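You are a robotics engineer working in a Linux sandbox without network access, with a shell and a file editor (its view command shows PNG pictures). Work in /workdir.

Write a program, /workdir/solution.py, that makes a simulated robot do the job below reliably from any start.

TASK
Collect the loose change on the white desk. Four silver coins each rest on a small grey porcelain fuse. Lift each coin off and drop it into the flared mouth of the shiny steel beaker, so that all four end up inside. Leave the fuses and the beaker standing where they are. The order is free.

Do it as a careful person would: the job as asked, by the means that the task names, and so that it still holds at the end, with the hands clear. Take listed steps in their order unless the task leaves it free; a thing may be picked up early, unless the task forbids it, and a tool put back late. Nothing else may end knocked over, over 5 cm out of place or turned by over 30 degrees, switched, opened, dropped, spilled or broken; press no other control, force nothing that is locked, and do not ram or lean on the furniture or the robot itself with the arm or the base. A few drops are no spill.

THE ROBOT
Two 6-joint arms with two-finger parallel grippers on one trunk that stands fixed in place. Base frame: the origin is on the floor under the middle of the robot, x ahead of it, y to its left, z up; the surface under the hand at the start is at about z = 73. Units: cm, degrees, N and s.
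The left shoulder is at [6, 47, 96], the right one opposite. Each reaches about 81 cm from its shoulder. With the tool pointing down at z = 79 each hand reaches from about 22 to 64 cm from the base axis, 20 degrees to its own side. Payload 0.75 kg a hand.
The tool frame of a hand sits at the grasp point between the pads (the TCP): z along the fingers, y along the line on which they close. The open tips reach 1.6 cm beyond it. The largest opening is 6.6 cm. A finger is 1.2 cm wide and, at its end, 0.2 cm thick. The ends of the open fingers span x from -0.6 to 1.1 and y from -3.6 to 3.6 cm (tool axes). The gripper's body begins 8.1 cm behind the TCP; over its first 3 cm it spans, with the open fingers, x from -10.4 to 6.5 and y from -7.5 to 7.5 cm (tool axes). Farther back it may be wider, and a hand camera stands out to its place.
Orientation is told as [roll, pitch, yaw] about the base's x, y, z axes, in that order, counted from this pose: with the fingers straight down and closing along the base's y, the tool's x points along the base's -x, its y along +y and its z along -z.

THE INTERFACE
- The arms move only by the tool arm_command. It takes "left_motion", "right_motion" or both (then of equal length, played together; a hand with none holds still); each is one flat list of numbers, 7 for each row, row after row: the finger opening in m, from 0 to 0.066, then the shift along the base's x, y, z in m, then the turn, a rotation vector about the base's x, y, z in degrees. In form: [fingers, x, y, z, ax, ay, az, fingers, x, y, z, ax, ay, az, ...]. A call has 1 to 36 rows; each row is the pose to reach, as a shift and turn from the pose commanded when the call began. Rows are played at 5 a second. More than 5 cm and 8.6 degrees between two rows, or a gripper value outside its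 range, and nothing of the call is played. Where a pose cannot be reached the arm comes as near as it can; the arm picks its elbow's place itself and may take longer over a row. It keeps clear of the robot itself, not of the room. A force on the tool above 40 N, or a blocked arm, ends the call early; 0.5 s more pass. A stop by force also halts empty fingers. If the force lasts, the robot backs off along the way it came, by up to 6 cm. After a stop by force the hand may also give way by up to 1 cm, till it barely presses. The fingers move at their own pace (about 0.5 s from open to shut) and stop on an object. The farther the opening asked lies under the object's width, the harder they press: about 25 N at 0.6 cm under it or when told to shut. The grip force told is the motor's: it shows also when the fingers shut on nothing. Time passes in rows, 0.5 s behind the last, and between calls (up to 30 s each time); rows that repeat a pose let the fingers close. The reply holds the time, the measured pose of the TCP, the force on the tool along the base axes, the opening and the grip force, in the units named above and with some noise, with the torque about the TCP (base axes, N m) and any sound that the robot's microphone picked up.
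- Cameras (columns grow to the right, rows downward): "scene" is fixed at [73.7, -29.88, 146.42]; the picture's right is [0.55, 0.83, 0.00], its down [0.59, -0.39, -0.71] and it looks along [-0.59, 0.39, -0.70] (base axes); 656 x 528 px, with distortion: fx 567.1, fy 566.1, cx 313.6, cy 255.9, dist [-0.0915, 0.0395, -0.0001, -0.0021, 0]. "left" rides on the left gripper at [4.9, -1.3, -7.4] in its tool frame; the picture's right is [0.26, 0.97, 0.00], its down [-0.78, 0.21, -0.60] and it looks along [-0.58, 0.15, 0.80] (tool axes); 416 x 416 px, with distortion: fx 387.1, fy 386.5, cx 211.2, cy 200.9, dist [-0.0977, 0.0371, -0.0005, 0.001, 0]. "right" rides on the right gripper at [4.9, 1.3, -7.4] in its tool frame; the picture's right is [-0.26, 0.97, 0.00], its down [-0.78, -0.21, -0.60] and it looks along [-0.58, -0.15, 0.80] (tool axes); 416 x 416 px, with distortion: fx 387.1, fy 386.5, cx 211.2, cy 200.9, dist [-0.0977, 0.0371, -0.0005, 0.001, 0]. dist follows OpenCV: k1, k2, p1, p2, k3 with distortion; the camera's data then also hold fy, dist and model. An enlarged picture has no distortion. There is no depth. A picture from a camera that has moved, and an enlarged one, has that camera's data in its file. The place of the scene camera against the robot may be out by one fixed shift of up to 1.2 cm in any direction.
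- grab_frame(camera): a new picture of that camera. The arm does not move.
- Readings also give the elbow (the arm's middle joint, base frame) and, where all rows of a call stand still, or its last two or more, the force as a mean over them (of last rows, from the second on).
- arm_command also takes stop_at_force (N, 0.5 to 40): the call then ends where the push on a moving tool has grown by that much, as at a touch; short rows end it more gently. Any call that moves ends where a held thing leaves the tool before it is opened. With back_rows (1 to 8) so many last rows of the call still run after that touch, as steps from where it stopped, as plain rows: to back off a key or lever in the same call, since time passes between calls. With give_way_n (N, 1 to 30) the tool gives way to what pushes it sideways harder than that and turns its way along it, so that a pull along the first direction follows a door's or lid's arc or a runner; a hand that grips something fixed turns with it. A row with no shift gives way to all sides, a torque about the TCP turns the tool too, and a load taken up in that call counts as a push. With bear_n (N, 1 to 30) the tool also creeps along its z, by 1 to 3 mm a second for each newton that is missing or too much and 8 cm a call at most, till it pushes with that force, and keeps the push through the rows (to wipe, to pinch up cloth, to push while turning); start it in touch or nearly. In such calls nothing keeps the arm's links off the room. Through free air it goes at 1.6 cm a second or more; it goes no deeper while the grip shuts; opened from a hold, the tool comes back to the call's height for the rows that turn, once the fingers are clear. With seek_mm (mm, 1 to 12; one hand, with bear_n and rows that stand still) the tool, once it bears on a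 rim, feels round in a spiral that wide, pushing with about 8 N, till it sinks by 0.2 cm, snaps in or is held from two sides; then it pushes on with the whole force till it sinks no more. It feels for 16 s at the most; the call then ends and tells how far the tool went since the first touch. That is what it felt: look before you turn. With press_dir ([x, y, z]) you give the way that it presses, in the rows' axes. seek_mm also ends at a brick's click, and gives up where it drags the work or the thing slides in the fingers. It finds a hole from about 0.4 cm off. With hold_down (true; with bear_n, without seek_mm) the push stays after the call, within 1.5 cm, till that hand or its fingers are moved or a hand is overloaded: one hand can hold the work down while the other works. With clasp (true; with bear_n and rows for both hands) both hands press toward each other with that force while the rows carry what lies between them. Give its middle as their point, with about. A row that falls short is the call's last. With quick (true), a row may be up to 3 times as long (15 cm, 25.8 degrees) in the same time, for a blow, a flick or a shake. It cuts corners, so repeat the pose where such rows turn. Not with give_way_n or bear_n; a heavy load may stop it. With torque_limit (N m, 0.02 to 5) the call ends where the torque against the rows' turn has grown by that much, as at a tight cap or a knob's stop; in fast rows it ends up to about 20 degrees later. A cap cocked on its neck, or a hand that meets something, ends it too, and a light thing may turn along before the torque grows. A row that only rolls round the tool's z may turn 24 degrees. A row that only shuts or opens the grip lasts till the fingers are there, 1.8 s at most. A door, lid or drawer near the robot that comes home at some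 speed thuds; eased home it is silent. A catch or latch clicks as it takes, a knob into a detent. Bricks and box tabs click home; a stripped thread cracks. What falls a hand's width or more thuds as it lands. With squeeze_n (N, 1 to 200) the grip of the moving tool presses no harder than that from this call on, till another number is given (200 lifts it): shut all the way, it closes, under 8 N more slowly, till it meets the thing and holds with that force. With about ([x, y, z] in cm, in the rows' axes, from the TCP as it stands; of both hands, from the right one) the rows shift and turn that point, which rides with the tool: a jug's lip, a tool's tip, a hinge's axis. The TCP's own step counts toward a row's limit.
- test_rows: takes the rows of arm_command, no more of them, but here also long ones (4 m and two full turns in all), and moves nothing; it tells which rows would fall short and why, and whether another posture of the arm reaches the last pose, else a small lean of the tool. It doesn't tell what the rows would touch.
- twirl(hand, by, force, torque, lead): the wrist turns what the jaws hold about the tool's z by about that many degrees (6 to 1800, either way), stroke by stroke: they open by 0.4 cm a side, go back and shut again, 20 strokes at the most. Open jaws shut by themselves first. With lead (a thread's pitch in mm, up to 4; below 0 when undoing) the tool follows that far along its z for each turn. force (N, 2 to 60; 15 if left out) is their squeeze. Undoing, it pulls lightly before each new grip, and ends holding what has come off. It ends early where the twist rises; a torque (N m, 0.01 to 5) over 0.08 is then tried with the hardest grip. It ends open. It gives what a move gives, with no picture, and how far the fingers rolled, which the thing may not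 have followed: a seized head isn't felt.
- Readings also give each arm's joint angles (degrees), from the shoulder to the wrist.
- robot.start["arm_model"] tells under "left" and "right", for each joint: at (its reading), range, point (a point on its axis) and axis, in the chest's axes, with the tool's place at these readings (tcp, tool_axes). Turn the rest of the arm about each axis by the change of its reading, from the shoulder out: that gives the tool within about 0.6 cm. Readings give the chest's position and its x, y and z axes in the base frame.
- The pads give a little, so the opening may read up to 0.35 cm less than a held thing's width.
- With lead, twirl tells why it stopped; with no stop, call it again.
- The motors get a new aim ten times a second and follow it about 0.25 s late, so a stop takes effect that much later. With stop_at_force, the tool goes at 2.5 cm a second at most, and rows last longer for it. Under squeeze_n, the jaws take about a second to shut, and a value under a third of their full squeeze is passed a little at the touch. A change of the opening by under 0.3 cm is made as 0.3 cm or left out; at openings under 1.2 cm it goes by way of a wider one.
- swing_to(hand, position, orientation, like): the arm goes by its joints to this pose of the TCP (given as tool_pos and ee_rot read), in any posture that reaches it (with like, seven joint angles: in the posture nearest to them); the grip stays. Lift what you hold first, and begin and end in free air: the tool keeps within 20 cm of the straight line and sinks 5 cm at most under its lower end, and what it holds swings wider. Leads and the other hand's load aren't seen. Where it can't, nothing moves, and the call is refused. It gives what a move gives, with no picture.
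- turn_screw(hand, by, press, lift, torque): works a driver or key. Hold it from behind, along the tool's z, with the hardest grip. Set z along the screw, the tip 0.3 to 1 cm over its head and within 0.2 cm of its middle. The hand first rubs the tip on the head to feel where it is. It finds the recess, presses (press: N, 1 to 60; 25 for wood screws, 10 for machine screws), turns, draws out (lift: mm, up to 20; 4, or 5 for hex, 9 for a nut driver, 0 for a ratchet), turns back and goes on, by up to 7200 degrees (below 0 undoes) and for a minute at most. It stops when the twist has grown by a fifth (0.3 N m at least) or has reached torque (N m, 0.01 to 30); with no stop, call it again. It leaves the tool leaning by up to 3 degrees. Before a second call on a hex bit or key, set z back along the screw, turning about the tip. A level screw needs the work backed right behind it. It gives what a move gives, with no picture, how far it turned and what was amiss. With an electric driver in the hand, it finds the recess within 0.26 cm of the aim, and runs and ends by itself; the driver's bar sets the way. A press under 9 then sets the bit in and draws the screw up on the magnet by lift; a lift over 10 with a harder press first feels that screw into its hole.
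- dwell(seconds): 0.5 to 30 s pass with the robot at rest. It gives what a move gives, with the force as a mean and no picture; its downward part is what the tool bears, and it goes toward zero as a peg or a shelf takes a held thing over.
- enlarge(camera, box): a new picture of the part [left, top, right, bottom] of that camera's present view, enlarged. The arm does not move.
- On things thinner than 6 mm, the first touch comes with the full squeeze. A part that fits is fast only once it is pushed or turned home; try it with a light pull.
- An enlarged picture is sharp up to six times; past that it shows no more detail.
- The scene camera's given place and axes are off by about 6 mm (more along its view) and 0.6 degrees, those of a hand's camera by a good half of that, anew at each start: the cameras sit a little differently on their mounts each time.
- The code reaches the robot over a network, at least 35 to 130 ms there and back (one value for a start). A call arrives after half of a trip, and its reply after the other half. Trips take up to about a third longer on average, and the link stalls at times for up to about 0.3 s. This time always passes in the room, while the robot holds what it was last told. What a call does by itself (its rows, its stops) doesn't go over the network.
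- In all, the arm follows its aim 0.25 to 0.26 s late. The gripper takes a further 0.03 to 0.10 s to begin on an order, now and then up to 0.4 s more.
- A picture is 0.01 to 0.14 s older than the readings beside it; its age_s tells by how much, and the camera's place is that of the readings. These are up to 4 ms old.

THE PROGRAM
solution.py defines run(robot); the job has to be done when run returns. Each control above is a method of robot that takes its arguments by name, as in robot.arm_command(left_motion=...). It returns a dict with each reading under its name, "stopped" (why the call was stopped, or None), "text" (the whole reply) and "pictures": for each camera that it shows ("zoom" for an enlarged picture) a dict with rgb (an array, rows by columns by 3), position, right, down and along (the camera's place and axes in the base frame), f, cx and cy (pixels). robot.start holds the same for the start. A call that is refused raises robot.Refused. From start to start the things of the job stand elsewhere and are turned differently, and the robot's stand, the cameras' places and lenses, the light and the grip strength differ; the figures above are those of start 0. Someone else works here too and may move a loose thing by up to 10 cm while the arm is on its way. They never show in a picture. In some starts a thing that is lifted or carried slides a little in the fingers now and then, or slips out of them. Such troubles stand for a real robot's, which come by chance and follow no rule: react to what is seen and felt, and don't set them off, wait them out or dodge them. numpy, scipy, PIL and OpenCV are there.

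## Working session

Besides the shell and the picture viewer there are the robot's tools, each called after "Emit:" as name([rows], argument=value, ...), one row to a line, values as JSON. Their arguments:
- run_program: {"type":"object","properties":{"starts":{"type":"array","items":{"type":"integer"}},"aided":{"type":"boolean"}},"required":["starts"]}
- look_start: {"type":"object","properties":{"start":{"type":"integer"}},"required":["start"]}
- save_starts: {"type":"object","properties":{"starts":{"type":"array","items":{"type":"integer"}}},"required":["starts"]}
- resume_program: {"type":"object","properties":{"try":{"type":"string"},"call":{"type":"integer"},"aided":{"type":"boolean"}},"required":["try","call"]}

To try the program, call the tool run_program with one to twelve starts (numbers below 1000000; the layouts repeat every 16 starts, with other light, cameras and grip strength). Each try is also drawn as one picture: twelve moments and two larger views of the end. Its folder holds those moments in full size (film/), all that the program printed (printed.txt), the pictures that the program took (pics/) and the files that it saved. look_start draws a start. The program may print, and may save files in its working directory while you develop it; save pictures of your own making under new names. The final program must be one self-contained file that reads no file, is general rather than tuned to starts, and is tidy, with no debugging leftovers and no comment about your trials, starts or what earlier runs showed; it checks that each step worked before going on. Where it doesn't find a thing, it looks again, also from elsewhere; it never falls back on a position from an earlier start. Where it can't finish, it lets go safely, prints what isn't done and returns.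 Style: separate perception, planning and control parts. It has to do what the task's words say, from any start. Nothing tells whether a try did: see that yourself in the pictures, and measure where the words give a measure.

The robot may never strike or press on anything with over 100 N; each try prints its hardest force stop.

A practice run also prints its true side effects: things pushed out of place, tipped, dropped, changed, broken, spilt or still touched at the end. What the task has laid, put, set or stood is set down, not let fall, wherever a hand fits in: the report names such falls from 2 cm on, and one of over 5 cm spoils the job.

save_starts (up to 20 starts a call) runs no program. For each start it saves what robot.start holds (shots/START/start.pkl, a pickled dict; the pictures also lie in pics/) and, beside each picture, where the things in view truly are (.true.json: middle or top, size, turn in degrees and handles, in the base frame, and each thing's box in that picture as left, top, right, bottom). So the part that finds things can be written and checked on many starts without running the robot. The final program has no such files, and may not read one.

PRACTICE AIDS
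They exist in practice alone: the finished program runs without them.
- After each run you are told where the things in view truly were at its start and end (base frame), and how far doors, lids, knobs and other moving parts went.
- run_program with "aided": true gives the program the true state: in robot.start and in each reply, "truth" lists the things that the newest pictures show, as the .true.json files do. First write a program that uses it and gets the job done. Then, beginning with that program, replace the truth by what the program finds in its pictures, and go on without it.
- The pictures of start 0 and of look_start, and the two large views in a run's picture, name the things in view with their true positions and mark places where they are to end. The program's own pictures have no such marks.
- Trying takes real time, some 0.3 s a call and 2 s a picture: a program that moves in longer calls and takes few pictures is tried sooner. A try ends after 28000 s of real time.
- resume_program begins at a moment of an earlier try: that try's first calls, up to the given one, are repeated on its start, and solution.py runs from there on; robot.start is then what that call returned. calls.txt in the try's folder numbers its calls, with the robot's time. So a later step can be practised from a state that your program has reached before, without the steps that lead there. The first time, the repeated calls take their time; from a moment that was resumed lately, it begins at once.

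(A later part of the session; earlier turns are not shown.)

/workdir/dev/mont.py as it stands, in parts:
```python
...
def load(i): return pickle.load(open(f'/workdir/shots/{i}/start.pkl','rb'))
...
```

View /workdir/dev/scene0.png

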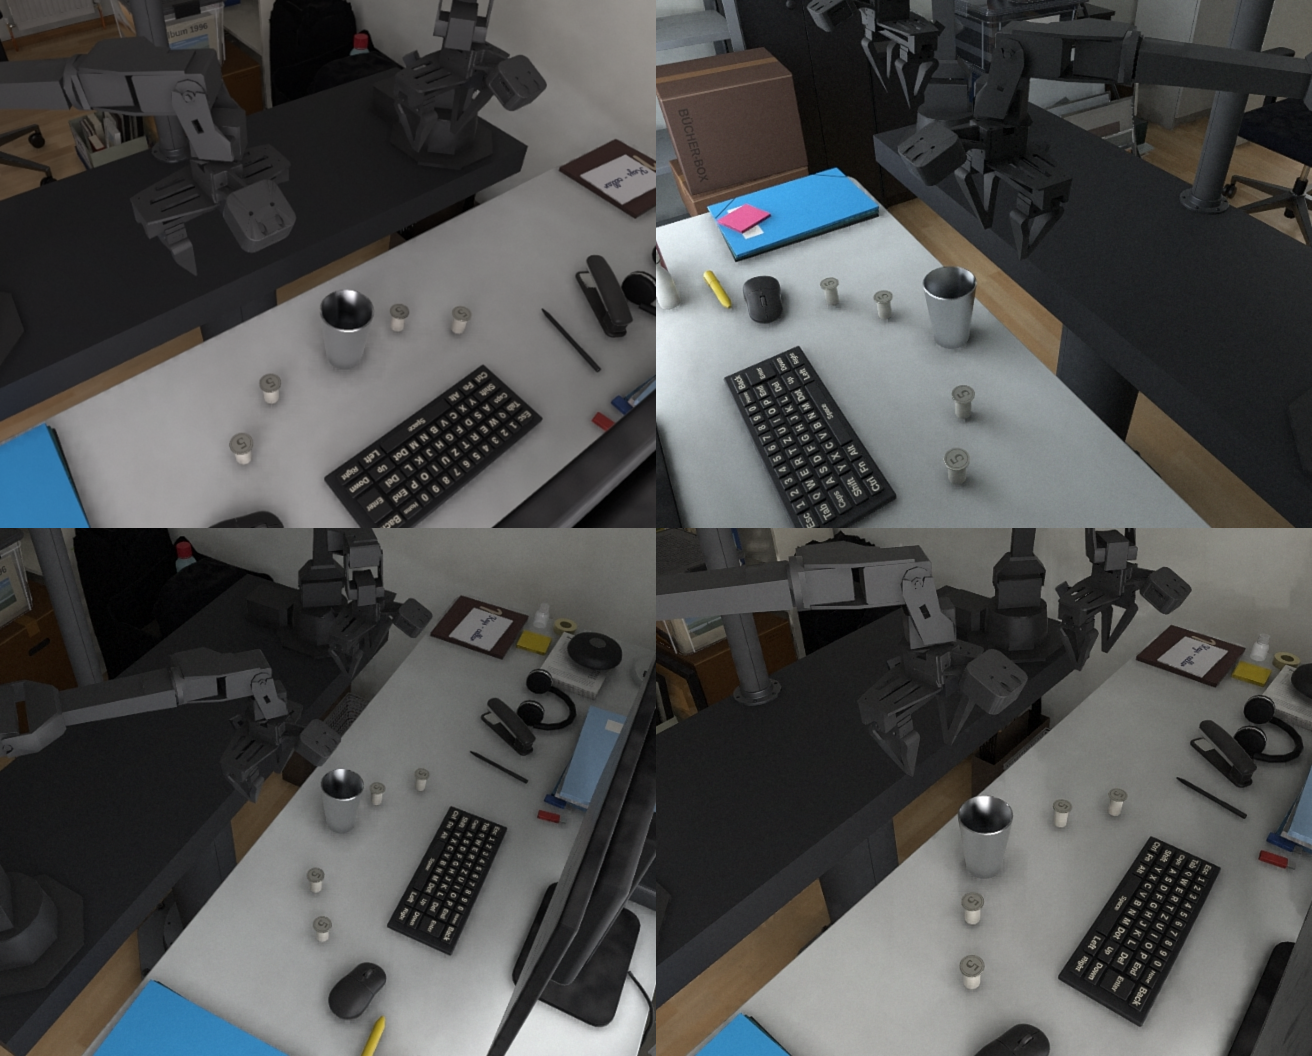

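View /workdir/dev/scene1.png

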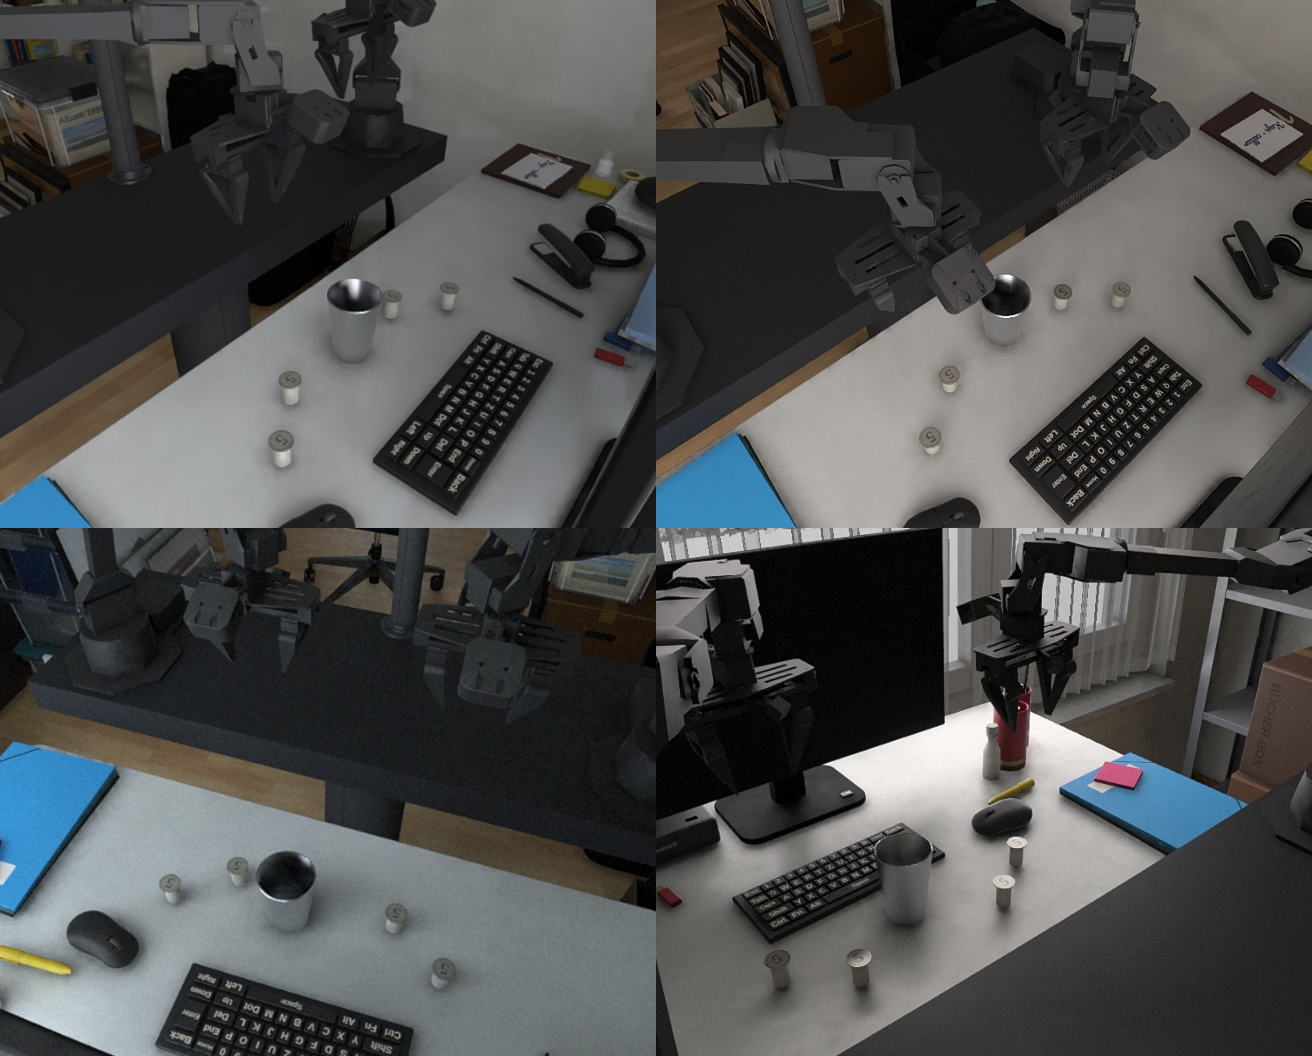

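View /workdir/dev/hand0.png

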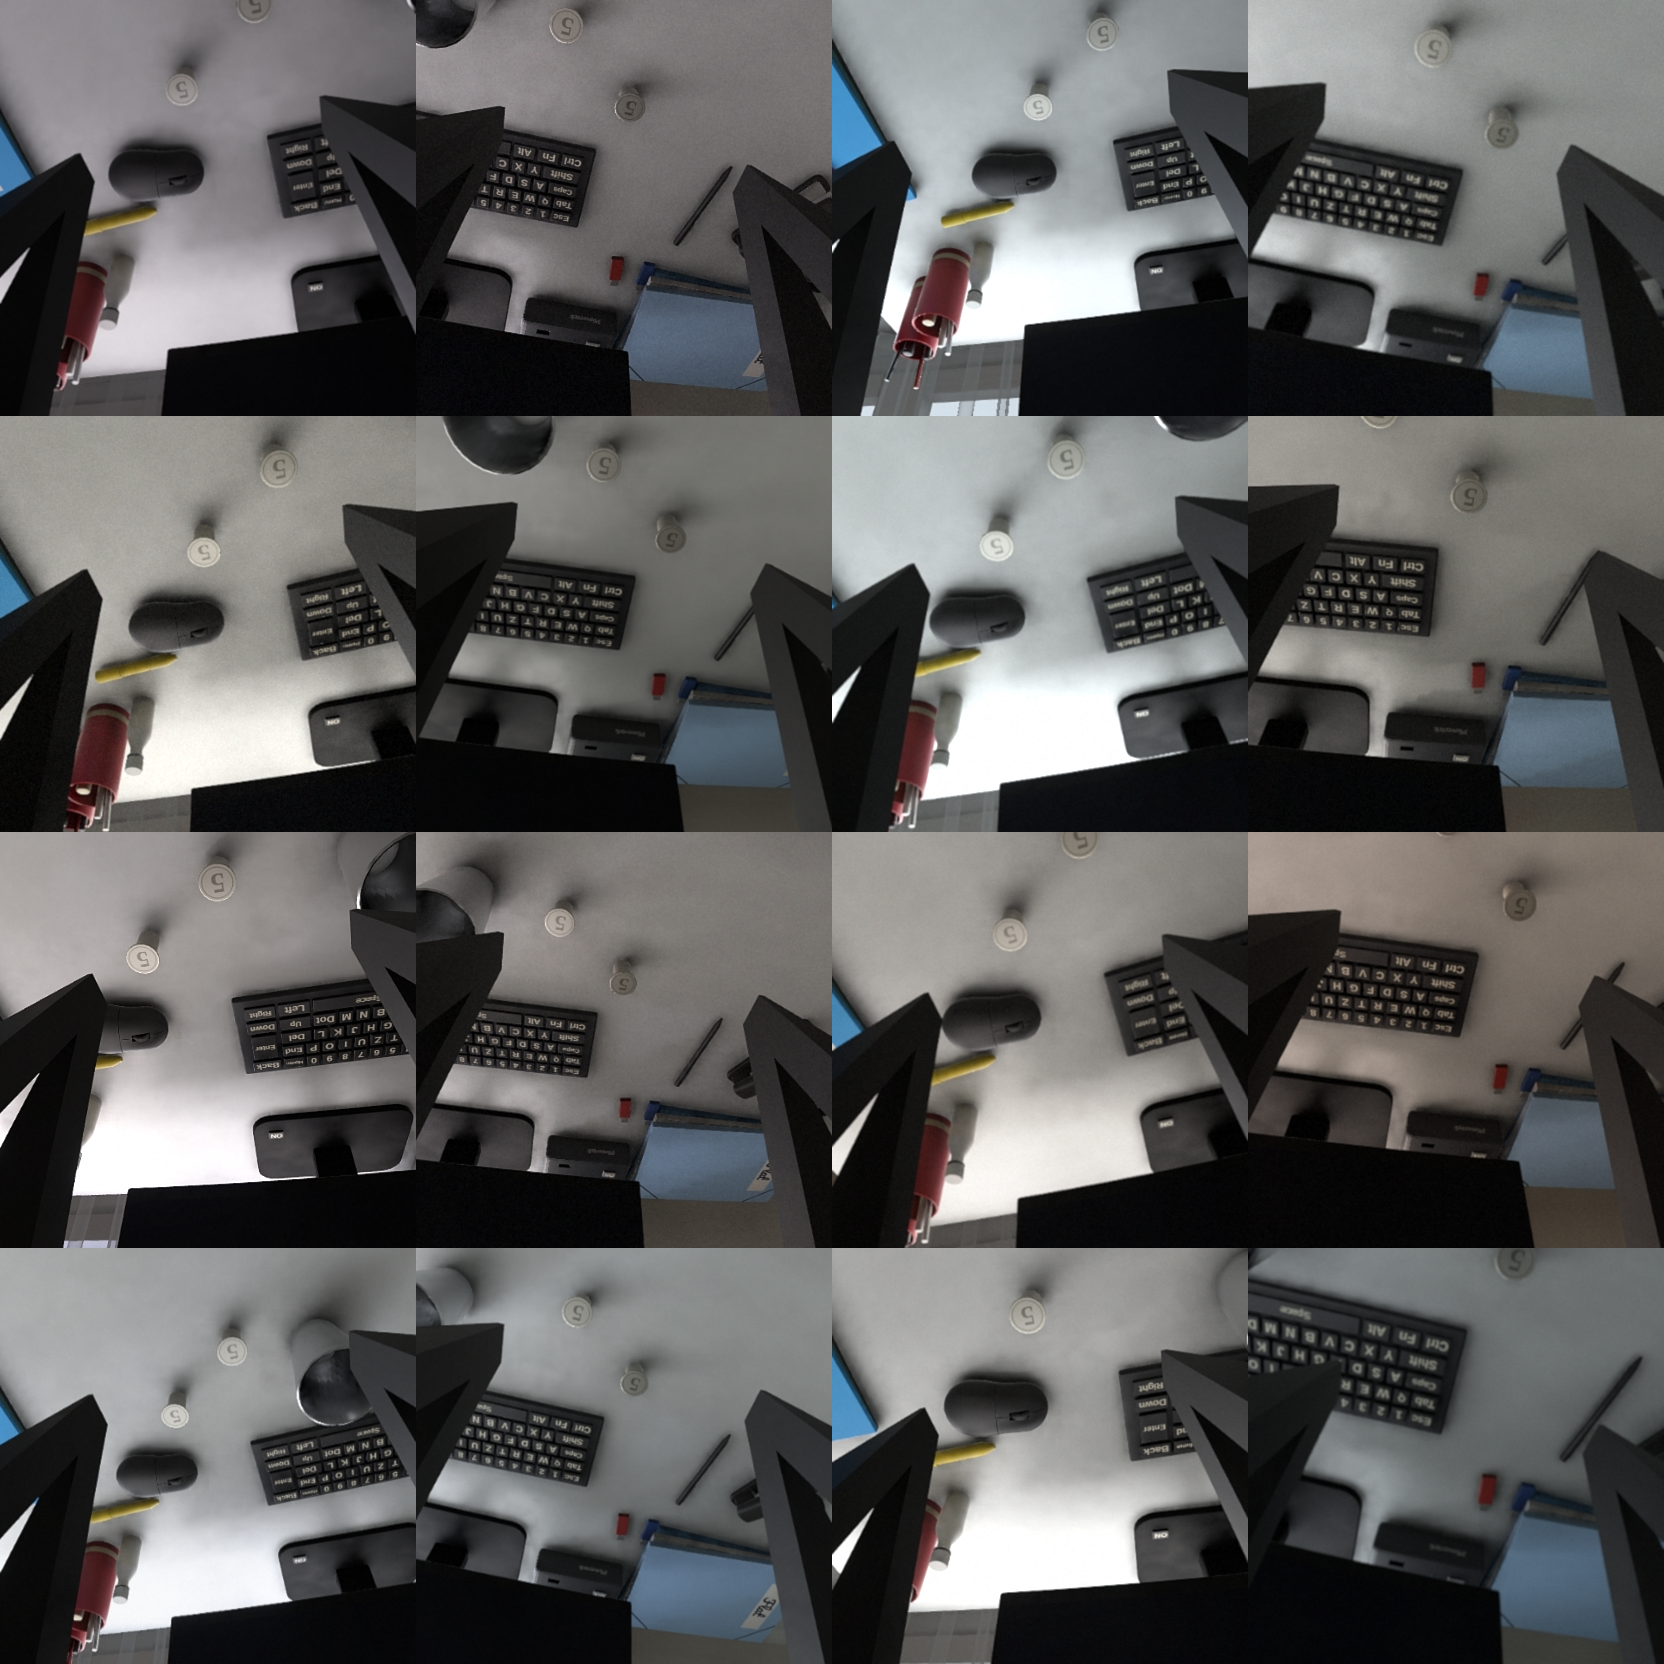

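View /workdir/dev/scene2.png

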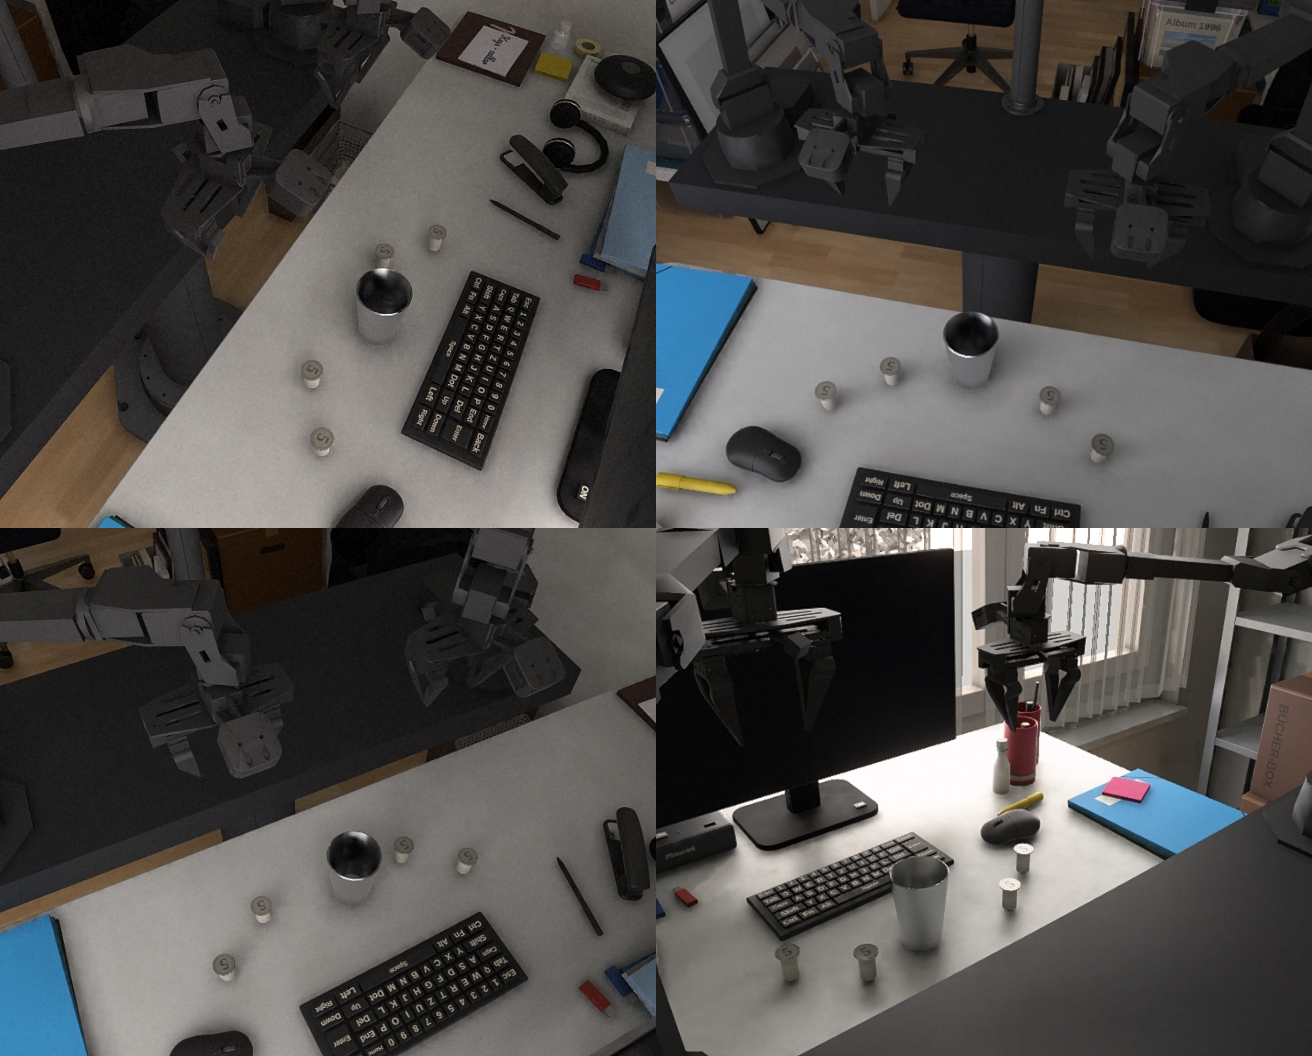

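View /workdir/dev/scene3.png

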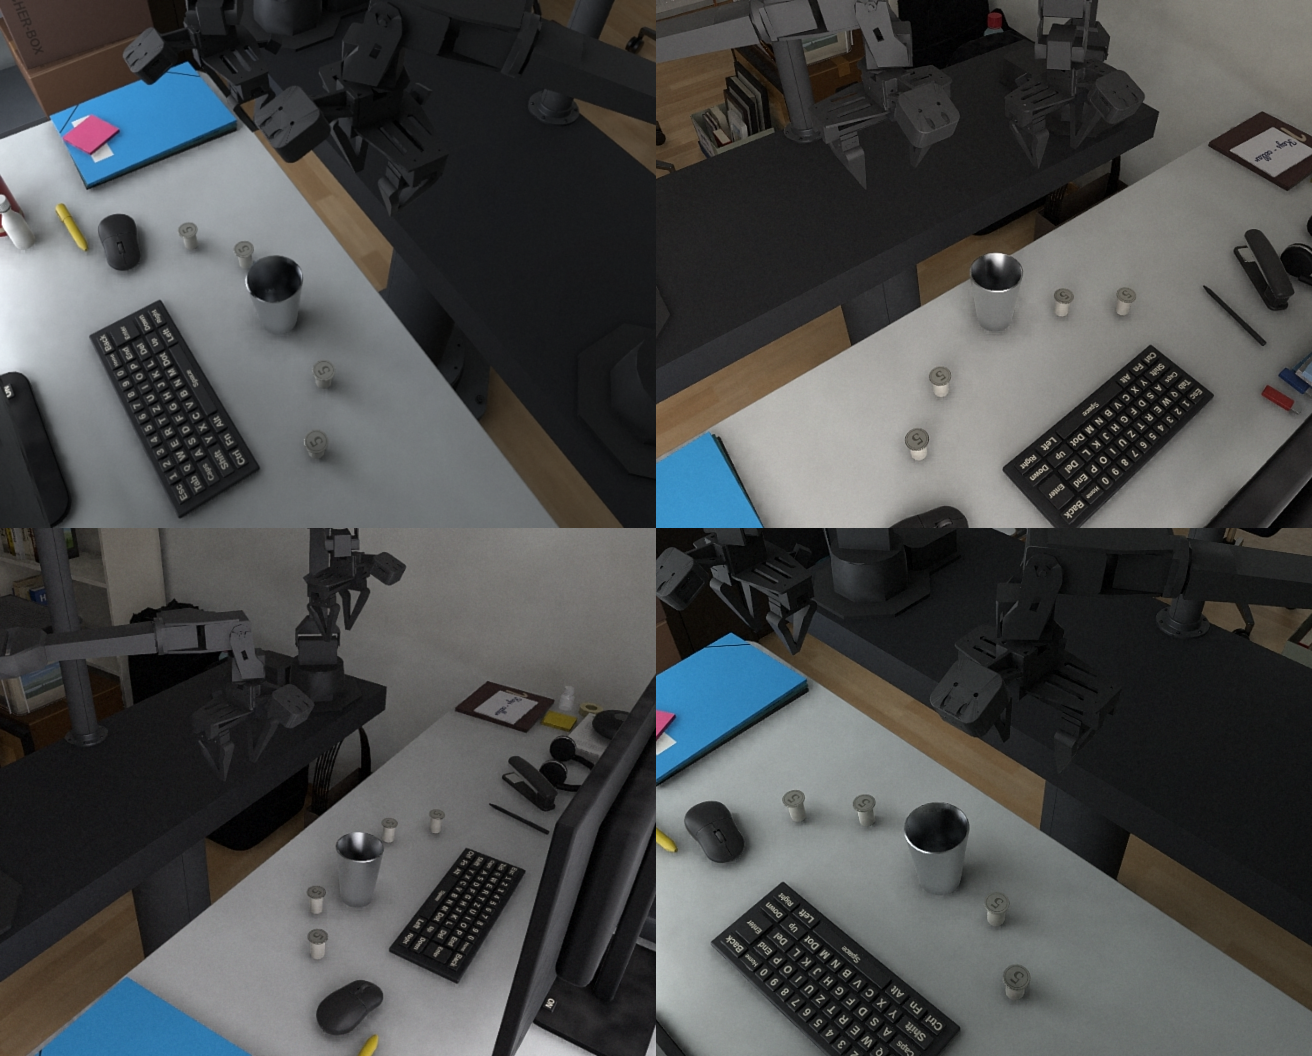

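```bash
cd /workdir; cat > solution.py <<'E'
import numpy as np, pickle, time
def run(robot):
    log=[('start',robot.start)]
    def go(tag,hand,gap,d,rv=(0,0,0),hold=0,**kw):
        d=np.array(d,float); rv=np.array(rv,float)
        n=int(max(1,np.ceil(np.linalg.norm(d)/3),np.ceil(np.linalg.norm(rv)/6)))
        rows=[]
        for k in list(range(1,n+1))+[n]*hold:
            rows+=[gap/100,*(d*k/n/100),*(rv*k/n)]
        r=robot.arm_command(**{hand+'_motion':[float(v) for v in rows]},**kw)
        print(tag,d,rv,r['clock'],r[hand+'_tool_pos'],r[hand+'_ee_rot'],r[hand+'_finger_gap'],r[hand+'_force'],r['stopped'],list(r['pictures']))
        log.append((tag,r)); return r
    r=go('nothing','right',6.6,(0,0,0))
    print(r['text']); print(r.keys())
    for g in (5.0,4.2,3.1,1.5,0.0,6.6):
        go(f'gap{g}','right',g,(0,0,0),hold=3)
        log.append((f'pic{g}',robot.grab_frame(camera='right')))
    r=robot.enlarge(camera='scene',box=[110,120,310,290]); log.append(('zoom',r)); print(r['text'])
    p=np.array(r['right_tool_pos'])
    go('over','right',6.6,np.array([39,-18,92])-p,hold=2)
    log.append(('pic',robot.grab_frame(camera='right')))
    go('down','right',4.6,(0,0,-5),hold=2)
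    log.append(('pic',robot.grab_frame(camera='right')))
    go('down','right',4.6,(0,0,-4),hold=2)
    log.append(('pic',robot.grab_frame(camera='right')))
    r=robot.enlarge(camera='scene',box=[140,280,360,480]); log.append(('zoom',r))
    for d in [(0,0,0),(.2,0,0),(.2,0,0),(.2,0,0),(.2,0,0),(-.2,0,0),(-.2,0,0),(-.2,0,0),(-.2,0,0),(-.2,0,0),(-.2,0,0),(0,.2,0),(0,.2,0),(0,.2,0),(0,.2,0),(0,-.2,0),(0,-.2,0),(0,-.2,0),(0,-.2,0),(0,-.2,0),(0,0,.2),(0,0,.2),(0,0,.2),(0,0,.2),(0,0,.2),(0,0,.2)]:
        go('small','right',4.6,d,hold=1)
    pickle.dump(log,open('log.pkl','wb'))
E
```

```text
(no output)
```

Emit:
run_program(starts=[0], aided=true)

```text
start 0: the program crashed; ended at 11 s after 14 calls; force stops 0; side effects: none; picture: runs/002_start0/film.png
truly, at the start (base frame, cm): coin middle [39.0, -18.0, 77.4], turned -90.0 degrees; steel beaker middle [32.4, 3.7, 78.5], turned -88.0 degrees; coin middle [33.0, -10.0, 77.4], turned -90.0 degrees; coin middle [33.0, 14.0, 77.4], turned -90.0 degrees; coin middle [39.0, 22.0, 77.4], turned -90.0 degrees; porcelain fuse middle [33.0, -10.0, 75.1], turned -90.0 degrees; porcelain fuse middle [39.0, -18.0, 75.1], turned -90.0 degrees; porcelain fuse middle [33.0, 14.0, 75.1], turned -90.0 degrees; porcelain fuse middle [39.0, 22.0, 75.1], turned -90.0 degrees; keyboard right key middle [49.2, -7.6, 74.3], slid to -0.0 (shut 0.0, open 0.3); computer mouse middle [49.0, -24.0, 74.9], turned -10.0 degrees; keyboard left key middle [49.1, -3.8, 74.3], slid to -0.0 (shut 0.0, open 0.3); keyboard down key middle [51.3, -7.6, 74.3], slid to -0.0 (shut 0.0, open 0.3); keyboard up key middle [51.2, -3.7, 74.3], slid to -0.0 (shut 0.0, open 0.3); keyboard ctrl key middle [48.4, 17.8, 74.3], slid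 to -0.0 (shut 0.0, open 0.3); keyboard fn key middle [48.5, 14.9, 74.3], slid to -0.0 (shut 0.0, open 0.3)
truly, at the end (base frame, cm): coin middle [39.0, -18.0, 77.4], turned -90.0 degrees; steel beaker middle [32.4, 3.7, 78.5], turned -88.0 degrees; coin middle [33.0, -10.0, 77.4], turned -90.0 degrees; coin middle [33.0, 14.0, 77.4], turned -90.0 degrees; coin middle [39.0, 22.0, 77.4], turned -90.0 degrees; porcelain fuse middle [33.0, -10.0, 75.1], turned -90.0 degrees; porcelain fuse middle [39.0, -18.0, 75.1], turned -90.0 degrees; porcelain fuse middle [33.0, 14.0, 75.1], turned -90.0 degrees; porcelain fuse middle [39.0, 22.0, 75.1], turned -90.0 degrees; keyboard right key middle [49.2, -7.6, 74.3], slid to -0.0 (shut 0.0, open 0.3); computer mouse middle [49.0, -24.0, 74.9], turned -10.0 degrees; keyboard left key middle [49.1, -3.8, 74.3], slid to -0.0 (shut 0.0, open 0.3); keyboard down key middle [51.3, -7.6, 74.3], slid to -0.0 (shut 0.0, open 0.3); keyboard up key middle [51.2, -3.7, 74.3], slid to -0.0 (shut 0.0, open 0.3); keyboard ctrl key middle [48.4, 17.8, 74.3], slid to -0.0 (shut 0.0, open 0.3); keyboard fn key middle [48.5, 14.9, 74.3], slid to -0.0 (shut 0.0, open 0.3)
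truly, parts that move: keyboard right key slides from 0 (shut) to 3 (open) mm: -0 at the start, -0 to -0 on the way, -0 at the end; keyboard left key slides from 0 (shut) to 3 (open) mm: -0 at the start, -0 to -0 on the way, -0 at the end; keyboard down key slides from 0 (shut) to 3 (open) mm: -0 at the start, -0 to -0 on the way, -0 at the end; keyboard up key slides from 0 (shut) to 3 (open) mm: -0 at the start, -0 to -0 on the way, -0 at the end; keyboard ctrl key slides from 0 (shut) to 3 (open) mm: -0 at the start, -0 to -0 on the way, -0 at the end; keyboard fn key slides from 0 (shut) to 3 (open) mm: -0 at the start, -0 to -0 on the way, -0 at the end
nothing [0. 0. 0.] [0. 0. 0.] 0.8 [32.67, -13.68, 105.37] [-0.6, 0.4, 0.0] 6.6 [-4.7, -5.4, -3.7] None []
clock: 0.8
left_tool_pos: [30.91, 17.38, 108.11]
left_ee_rot: [0.6, 0.4, -0.1]
left_force: [1.3, -3.0, 1.4]
left_mean force: [1.06, -2.11, 2.05]
left_ft_torque: [0.13, -0.04, 0.0]
left_finger_gap: 6.6
left_grasp_force: 0.1
left_joint angles: [50.0, 6.1, 0.0, 78.5, 0.0, 96.2, 49.9]
left_elbow: [11.8, 40.01, 125.23]
right_tool_pos: [32.67, -13.68, 105.37]
right_ee_rot: [-0.6, 0.4, 0.0]
right_force: [-4.7, -5.4, -3.7]
right_mean force: [-3.49, -3.86, -3.92]
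right_ft_torque: [0.3, -0.27, 0.01]
right_finger_gap: 6.6
right_grasp_force: 0.0
right_joint angles: [51.3, 13.9, 0.0, 72.9, 0.0, 94.0, 51.3]
right_elbow: [14.1, -36.92, 123.69]
right joints allow a turn about the tool's z of: [120.0, -220.0]
chest position: [0.0, -0.01, 95.99]
chest axes: [[1.0, 0.0, 0.0], [0.0, 1.0, 0.0], [0.0, 0.0, 1.0]]
dict_keys(['stopped', 'text', 'clock', 'left_tool_pos', 'left_ee_rot', 'left_force', 'left_mean force', 'left_ft_torque', 'left_finger_gap', 'left_grasp_force', 'left_joint angles', 'left_elbow', 'right_tool_pos', 'right_ee_rot', 'right_force', 'right_mean force', 'right_ft_torque', 'right_finger_gap', 'right_grasp_force', 'right_joint angles', 'right_elbow', "right joints allow a turn about the tool's z of", 'chest position', 'chest axes', 'truth', 'pictures'])
gap5.0 [0. 0. 0.] [0. 0. 0.] 2.3 [32.67, -13.69, 105.39] [-0.6, 0.4, 0.0] 5.0 [-5.2, -5.2, -4.1] None []
gap4.2 [0. 0. 0.] [0. 0. 0.] 3.9 [32.7, -13.66, 105.37] [-0.5, 0.4, 0.0] 4.2 [5.6, 6.4, 6.2] None []
gap3.1 [0. 0. 0.] [0. 0. 0.] 5.6 [32.69, -13.66, 105.36] [-0.6, 0.4, 0.0] 3.09 [0.5, 1.0, -0.3] None []
gap1.5 [0. 0. 0.] [0. 0. 0.] 7.2 [32.69, -13.67, 105.37] [-0.6, 0.4, 0.0] 1.5 [-3.7, -4.2, -5.1] None []
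gap0.0 [0. 0. 0.] [0. 0. 0.] 8.6 [32.69, -13.68, 105.39] [-0.6, 0.4, 0.0] 0.0 [-5.1, -4.6, -3.2] None []
gap6.6 [0. 0. 0.] [0. 0. 0.] 10.4 [32.68, -13.68, 105.4] [-0.6, 0.5, 0.0] 6.56 [-5.4, -5.2, -3.4] None []
3.05 times; it has an f, cx and cy of its own
Traceback (most recent call last):
  File "solution.py", line 19, in run
    p=np.array(r['right_tool_pos'])
               ~^^^^^^^^^^^^^^^^^^
KeyError: 'right_tool_pos'
```

```bash
cd /workdir; python3 - <<'E'
s=open('solution.py').read()
s=s.replace("""    r=robot.enlarge(camera='scene',box=[110,120,310,290]); log.append(('zoom',r)); print(r['text'])
    p=np.array(r['right_tool_pos'])""","""    r=robot.enlarge(camera='scene',box=[110,120,310,290]); log.append(('zoom',r)); print(r['text'], r.keys(), {k:v for k,v in r['pictures']['zoom'].items() if k!='rgb'},r['pictures']['zoom']['rgb'].shape)
    r=robot.grab_frame(camera='right'); print(r['text'],r.keys())
    p=np.array(robot.start['right_tool_pos'])""")
s=s.replace("print(r['text']); print(r.keys())","pass")
open('solution.py','w').write(s)
E
```

```text
(no output)
```

Emit:
run_program(starts=[0], aided=true)

```text
start 0: the program ran to its end; ended at 41 s after 48 calls; force stops 0; side effects: none; picture: runs/003_start0/film.png
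truly, at the start (base frame, cm): coin middle [39.0, -18.0, 77.4], turned -90.0 degrees; steel beaker middle [32.4, 3.7, 78.5], turned -88.0 degrees; coin middle [33.0, -10.0, 77.4], turned -90.0 degrees; coin middle [33.0, 14.0, 77.4], turned -90.0 degrees; coin middle [39.0, 22.0, 77.4], turned -90.0 degrees; porcelain fuse middle [33.0, -10.0, 75.1], turned -90.0 degrees; porcelain fuse middle [39.0, -18.0, 75.1], turned -90.0 degrees; porcelain fuse middle [33.0, 14.0, 75.1], turned -90.0 degrees; porcelain fuse middle [39.0, 22.0, 75.1], turned -90.0 degrees; keyboard right key middle [49.2, -7.6, 74.3], slid to -0.0 (shut 0.0, open 0.3); computer mouse middle [49.0, -24.0, 74.9], turned -10.0 degrees; keyboard left key middle [49.1, -3.8, 74.3], slid to -0.0 (shut 0.0, open 0.3); keyboard down key middle [51.3, -7.6, 74.3], slid to -0.0 (shut 0.0, open 0.3); keyboard up key middle [51.2, -3.7, 74.3], slid to -0.0 (shut 0.0, open 0.3); keyboard ctrl key middle [48.4, 17.8, 74.3], slid to -0.0 (shut 0.0, open 0.3); keyboard fn key middle [48.5, 14.9, 74.3], slid to -0.0 (shut 0.0, open 0.3)
truly, at the end (base frame, cm): coin middle [39.0, -18.0, 77.4], turned -90.0 degrees; steel beaker middle [32.4, 3.7, 78.5], turned -88.0 degrees; coin middle [33.0, -10.0, 77.4], turned -90.0 degrees; coin middle [33.0, 14.0, 77.4], turned -90.0 degrees; coin middle [39.0, 22.0, 77.4], turned -90.0 degrees; porcelain fuse middle [39.0, -18.0, 75.1], turned -90.0 degrees; porcelain fuse middle [33.0, -10.0, 75.1], turned -90.0 degrees; computer mouse middle [49.0, -24.0, 74.9], turned -10.0 degrees; keyboard right key middle [49.2, -7.6, 74.3], slid to -0.0 (shut 0.0, open 0.3); keyboard down key middle [51.3, -7.6, 74.3], slid to -0.0 (shut 0.0, open 0.3); keyboard left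 key middle [49.1, -3.8, 74.3], slid to -0.0 (shut 0.0, open 0.3); enter key middle [54.5, -7.4, 74.3], slid to -0.0 (shut 0.0, open 0.3); keyboard up key middle [51.2, -3.7, 74.3], slid to -0.0 (shut 0.0, open 0.3); highlighter middle [55.0, -31.5, 73.9], turned -85.0 degrees; keyboard del key middle [53.3, -3.6, 74.3], slid to -0.0 (shut 0.0, open 0.3); keyboard dot key middle [51.1, -0.4, 74.3], slid to -0.0 (shut 0.0, open 0.3)
truly, parts that move: keyboard right key slides from 0 (shut) to 3 (open) mm: -0 at the start, -0 to -0 on the way, -0 at the end; keyboard left key slides from 0 (shut) to 3 (open) mm: -0 at the start, -0 to -0 on the way, -0 at the end; keyboard down key slides from 0 (shut) to 3 (open) mm: -0 at the start, -0 to -0 on the way, -0 at the end; keyboard up key slides from 0 (shut) to 3 (open) mm: -0 at the start, -0 to -0 on the way, -0 at the end; keyboard ctrl key slides from 0 (shut) to 3 (open) mm: -0 at the start, -0 to -0 on the way, -0 at the end; keyboard fn key slides from 0 (shut) to 3 (open) mm: -0 at the start, -0 to -0 on the way, -0 at the end; enter key slides from 0 (shut) to 3 (open) mm: -0 at the start, -0 to -0 on the way, -0 at the end; keyboard del key slides from 0 (shut) to 3 (open) mm: -0 at the start, -0 to -0 on the way, -0 at the end
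6 [-7.2, -5.0, 2.8] None []
small [0.2 0.  0. ] [0. 0. 0.] 19.7 [39.15, -18.27, 83.25] [-0.3, 0.3, 0.2] 4.56 [-10.6, -7.7, 0.6] None []
small [0.2 0.  0. ] [0. 0. 0.] 20.7 [39.42, -18.2, 83.34] [-0.2, 0.2, 0.2] 4.56 [-10.0, -9.2, 0.7] None []
small [-0.2  0.   0. ] [0. 0. 0.] 21.7 [39.42, -18.19, 83.33] [-0.2, 0.2, 0.2] 4.56 [1.6, 1.7, 2.0] None []
small [-0.2  0.   0. ] [0. 0. 0.] 22.6 [39.4, -18.2, 83.32] [-0.2, 0.3, 0.2] 4.56 [3.7, 2.1, 2.4] None []
small [-0.2  0.   0. ] [0. 0. 0.] 23.6 [39.21, -18.3, 83.21] [-0.4, 0.5, 0.2] 4.56 [5.9, 4.4, 2.5] None []
small [-0.2  0.   0. ] [0. 0. 0.] 24.5 [38.96, -18.28, 83.02] [-0.6, 0.6, 0.2] 4.56 [9.1, 5.8, 1.4] None []
small [-0.2  0.   0. ] [0. 0. 0.] 25.5 [38.72, -18.32, 82.88] [-0.7, 0.8, 0.2] 4.56 [7.3, 5.6, 0.1] None []
small [-0.2  0.   0. ] [0. 0. 0.] 26.5 [38.36, -18.35, 82.63] [-1.0, 1.1, 0.2] 4.56 [10.6, 8.8, -1.5] None []
small [0.  0.2 0. ] [0. 0. 0.] 27.4 [38.25, -18.22, 82.63] [-1.0, 1.1, 0.2] 4.56 [5.5, 3.6, -2.0] None []
small [0.  0.2 0. ] [0. 0. 0.] 28.4 [38.16, -18.12, 82.65] [-0.9, 1.1, 0.2] 4.56 [-6.4, -5.8, -2.4] None []
small [0.  0.2 0. ] [0. 0. 0.] 29.3 [38.19, -17.86, 82.79] [-0.8, 0.8, 0.2] 4.56 [-8.3, -7.9, -2.8] None []
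small [0.  0.2 0. ] [0. 0. 0.] 30.3 [38.2, -17.68, 82.88] [-0.7, 0.8, 0.1] 4.56 [-8.1, -9.6, -2.6] None []
small [ 0.  -0.2  0. ] [0. 0. 0.] 31.2 [38.21, -17.67, 82.9] [-0.7, 0.7, 0.1] 4.56 [-2.6, -3.0, -0.8] None []
small [ 0.  -0.2  0. ] [0. 0. 0.] 32.2 [38.21, -17.68, 82.89] [-0.7, 0.7, 0.2] 4.56 [4.4, 6.1, -0.3] None []
small [ 0.  -0.2  0. ] [0. 0. 0.] 33.2 [38.23, -17.94, 82.82] [-0.8, 0.9, 0.2] 4.56 [8.5, 9.3, 0.0] None []
small [ 0.  -0.2  0. ] [0. 0. 0.] 34.1 [38.23, -18.2, 82.67] [-0.9, 1.1, 0.2] 4.56 [9.3, 8.7, -1.3] None []
small [ 0.  -0.2  0. ] [0. 0. 0.] 35.1 [38.18, -18.43, 82.51] [-1.1, 1.2, 0.2] 4.56 [10.8, 10.6, -2.4] None []
small [0.  0.  0.2] [0. 0. 0.] 36.1 [38.18, -18.45, 82.51] [-1.1, 1.2, 0.2] 4.56 [5.8, 6.9, -4.4] None []
small [0.  0.  0.2] [0. 0. 0.] 37.0 [38.19, -18.51, 82.51] [-1.1, 1.3, 0.2] 4.56 [5.5, 5.8, -6.9] None []
small [0.  0.  0.2] [0. 0. 0.] 38.0 [38.11, -18.58, 82.55] [-1.3, 1.5, 0.2] 4.56 [7.2, 7.6, -8.7] None []
small [0.  0.  0.2] [0. 0. 0.] 38.9 [38.06, -18.63, 82.7] [-1.4, 1.6, 0.2] 4.56 [4.5, 4.6, -8.0] None []
small [0.  0.  0.2] [0. 0. 0.] 39.9 [38.07, -18.65, 82.92] [-1.3, 1.5, 0.2] 4.56 [6.2, 5.7, -7.9] None []
small [0.  0.  0.2] [0. 0. 0.] 40.9 [37.97, -18.72, 82.97] [-1.5, 1.8, 0.1] 4.56 [0.9, 1.5, -8.7] None []
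```

```bash
cd /workdir; ls runs/003_start0 runs/003_start0/pics; head -c 5000 runs/003_start0/printed.txt; python3 - <<'E'
import pickle,numpy as np,cv2
log=pickle.load(open('runs/003_start0/log.pkl','rb'))
ims=[r['pictures']['right']['rgb'] for t,r in log if t.startswith('pic')]
im=np.vstack([np.hstack(ims[i:i+3]) for i in (0,3,6)])
im=(255*(im/255.)**0.7).astype('uint8')
cv2.imwrite('dev/a.png',im[:,:,::-1])
z=[r['pictures']['zoom']['rgb'] for t,r in log if t=='zoom']
print([a.shape for a in z])
H=max(a.shape[0] for a in z)
im=np.hstack([np.pad(a,((0,H-a.shape[0]),(0,0),(0,0))) for a in z]);im=(255*(im/255.)**0.6).astype('uint8')
cv2.imwrite('dev/b.png',im[:,:,::-1])
E
```

```text
runs/003_start0:
calls.txt
film
film.png
log.pkl
pics
printed.txt
solution.py

runs/003_start0/pics:
000_left.json
000_left.png
000_right.json
000_right.png
000_scene.json
000_scene.png
003_right.json
003_right.png
005_right.json
005_right.png
008_right.json
008_right.png
010_right.json
010_right.png
012_right.json
012_right.png
015_right.json
015_right.png
016_zoom.json
016_zoom.png
017_right.json
017_right.png
019_right.json
019_right.png
021_right.json
021_right.png
024_right.json
024_right.png
025_zoom.json
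025_zoom.png
nothing [0. 0. 0.] [0. 0. 0.] 0.8 [32.67, -13.68, 105.37] [-0.6, 0.4, 0.0] 6.6 [-4.7, -5.4, -3.7] None []
gap5.0 [0. 0. 0.] [0. 0. 0.] 2.3 [32.67, -13.69, 105.39] [-0.6, 0.4, 0.0] 5.0 [-5.2, -5.2, -4.1] None []
gap4.2 [0. 0. 0.] [0. 0. 0.] 3.9 [32.7, -13.66, 105.37] [-0.5, 0.4, 0.0] 4.2 [5.6, 6.4, 6.2] None []
gap3.1 [0. 0. 0.] [0. 0. 0.] 5.5 [32.69, -13.66, 105.36] [-0.6, 0.4, 0.0] 3.09 [0.5, 1.0, -0.3] None []
gap1.5 [0. 0. 0.] [0. 0. 0.] 7.2 [32.69, -13.67, 105.37] [-0.6, 0.4, 0.0] 1.5 [-3.7, -4.2, -5.1] None []
gap0.0 [0. 0. 0.] [0. 0. 0.] 8.8 [32.69, -13.68, 105.39] [-0.6, 0.4, 0.0] 0.0 [-4.3, -5.3, -4.9] None []
gap6.6 [0. 0. 0.] [0. 0. 0.] 10.6 [32.68, -13.68, 105.4] [-0.6, 0.5, 0.0] 6.56 [-5.4, -5.2, -3.4] None []
3.05 times; it has an f, cx and cy of its own dict_keys(['stopped', 'text', '3.05 times; it has an f, cx and cy of its own', 'truth', 'pictures']) {'position': array([ 73.7 , -29.88, 146.42]), 'right': array([0.5542, 0.8324, 0.    ]), 'down': array([ 0.5855, -0.3899, -0.7107]), 'along': array([-0.5916,  0.3939, -0.7035]), 'f': 1732.3, 'cx': 648.5, 'cy': 421.9, 'age_s': 0.1} (527, 656, 3)
taken dict_keys(['stopped', 'text', 'taken', 'truth', 'pictures'])
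over [  6.33  -4.32 -13.37] [0. 0. 0.] 12.9 [38.94, -18.0, 92.6] [-0.1, 0.0, 0.1] 6.56 [2.8, 3.4, 5.8] None []
down [ 0.  0. -5.] [0. 0. 0.] 14.3 [39.05, -17.9, 87.67] [0.0, 0.0, 0.2] 4.56 [3.1, 2.3, 6.4] None []
down [ 0.  0. -4.] [0. 0. 0.] 15.8 [39.02, -17.91, 83.66] [0.0, 0.0, 0.2] 4.56 [3.0, 1.5, 5.6] None []
small [0. 0. 0.] [0. 0. 0.] 16.9 [39.0, -17.93, 83.62] [0.0, 0.0, 0.2] 4.56 [2.6, 2.1, 6.6] None []
small [0.2 0.  0. ] [0. 0. 0.] 17.8 [38.94, -18.0, 83.43] [-0.2, 0.2, 0.2] 4.56 [-2.5, -1.5, 4.0] None []
small [0.2 0.  0. ] [0. 0. 0.] 18.8 [39.05, -18.13, 83.32] [-0.3, 0.3, 0.2] 4.56 [-7.2, -5.0, 2.8] None []
small [0.2 0.  0. ] [0. 0. 0.] 19.7 [39.15, -18.27, 83.25] [-0.3, 0.3, 0.2] 4.56 [-10.6, -7.7, 0.6] None []
small [0.2 0.  0. ] [0. 0. 0.] 20.7 [39.42, -18.2, 83.34] [-0.2, 0.2, 0.2] 4.56 [-10.0, -9.2, 0.7] None []
small [-0.2  0.   0. ] [0. 0. 0.] 21.7 [39.42, -18.19, 83.33] [-0.2, 0.2, 0.2] 4.56 [1.6, 1.7, 2.0] None []
small [-0.2  0.   0. ] [0. 0. 0.] 22.6 [39.4, -18.2, 83.32] [-0.2, 0.3, 0.2] 4.56 [3.7, 2.1, 2.4] None []
small [-0.2  0.   0. ] [0. 0. 0.] 23.6 [39.21, -18.3, 83.21] [-0.4, 0.5, 0.2] 4.56 [5.9, 4.4, 2.5] None []
small [-0.2  0.   0. ] [0. 0. 0.] 24.5 [38.96, -18.28, 83.02] [-0.6, 0.6, 0.2] 4.56 [9.1, 5.8, 1.4] None []
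small [-0.2  0.   0. ] [0. 0. 0.] 25.5 [38.72, -18.32, 82.88] [-0.7, 0.8, 0.2] 4.56 [7.3, 5.6, 0.1] None []
small [-0.2  0.   0. ] [0. 0. 0.] 26.5 [38.36, -18.35, 82.63] [-1.0, 1.1, 0.2] 4.56 [10.6, 8.8, -1.5] None []
small [0.  0.2 0. ] [0. 0. 0.] 27.4 [38.25, -18.22, 82.63] [-1.0, 1.1, 0.2] 4.56 [5.5, 3.6, -2.0] None []
small [0.  0.2 0. ] [0. 0. 0.] 28.4 [38.16, -18.12, 82.65] [-0.9, 1.1, 0.2] 4.56 [-6.4, -5.8, -2.4] None []
small [0.  0.2 0. ] [0. 0. 0.] 29.3 [38.19, -17.86, 82.79] [-0.8, 0.8, 0.2] 4.56 [-8.3, -7.9, -2.8] None []
small [0.  0.2 0. ] [0. 0. 0.] 30.3 [38.2, -17.68, 82.88] [-0.7, 0.8, 0.1] 4.56 [-8.1, -9.6, -2.6] None []
small [ 0.  -0.2  0. ] [0. 0. 0.] 31.2 [38.21, -17.67, 82.9] [-0.7, 0.7, 0.1] 4.56 [-2.6, -3.0, -0.8] None []
small [ 0.  -0.2  0. ] [0. 0. 0.] 32.2 [38.21, -17.68, 82.89] [-0.7, 0.7, 0.2] 4.56 [4.4, 6.1, -0.3] None []
small [ 0.  -0.2  0. ] [0. 0. 0.] 33.2 [38.23, -17.94, 82.82] [-0.8, 0.9, 0.2] 4.56 [8.5, 9.3, 0.0] None []
small [ 0.  -0.2  0. ] [0. 0. 0.] 34.1 [38.23, -18.2, 82.67] [-0.9, 1.1, 0.2] 4.56 [9.3, 8.7, -1.3] None []
small [ 0.  -0.2  0. ] [0. 0. 0.] 35.1 [38.18, -18.43, 82.51] [-1.1, 1.2, 0.2] 4.56 [10.8, 10.6, -2.4] None []
small [0.  0.  0.2] [0. 0. 0.] 36.1 [38.18, -18.45, 82.51] [-1.1, 1.2, 0.2] 4.56 [5.8, 6.9, -4.4] None []
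small [0.  0.  0.2] [0. 0. 0.] 37.0 [38.19, -18.51, 82.51] [-1.1, 1.3, 0.2] 4.56 [5.5, 5.8, -6.9] None []
small [0.  0.  0.2] [0. 0. 0.] 38.0 [38.11, -18.58, 82.55] [-1.3, 1.5, 0.2] 4.56 [7.2, 7.6, -8.7] None []
small [0.  0.  0.2] [0. 0. 0.] 38.9 [38.06, -18.63, 82.7] [-1.4, 1.6, 0.2] 4.56 [4.5, 4.6, -8.0] None []
small [0.  0.  0.2] [0. 0. 0.] 39.9 [38.07, -18.65, 82.92] [-1.3, 1.5, 0.2] 4.56 [6.2, 5.7, -7.9] None []
small [0.  0.  0.2] [0. 0. 0.] 40.9 [37.97, -18.72, 82.97] [-1.5, 1.8, 0.1] 4.56 [0.9, 1.5, -8.7] None []
[(527, 656, 3), (527, 656, 3)]
```

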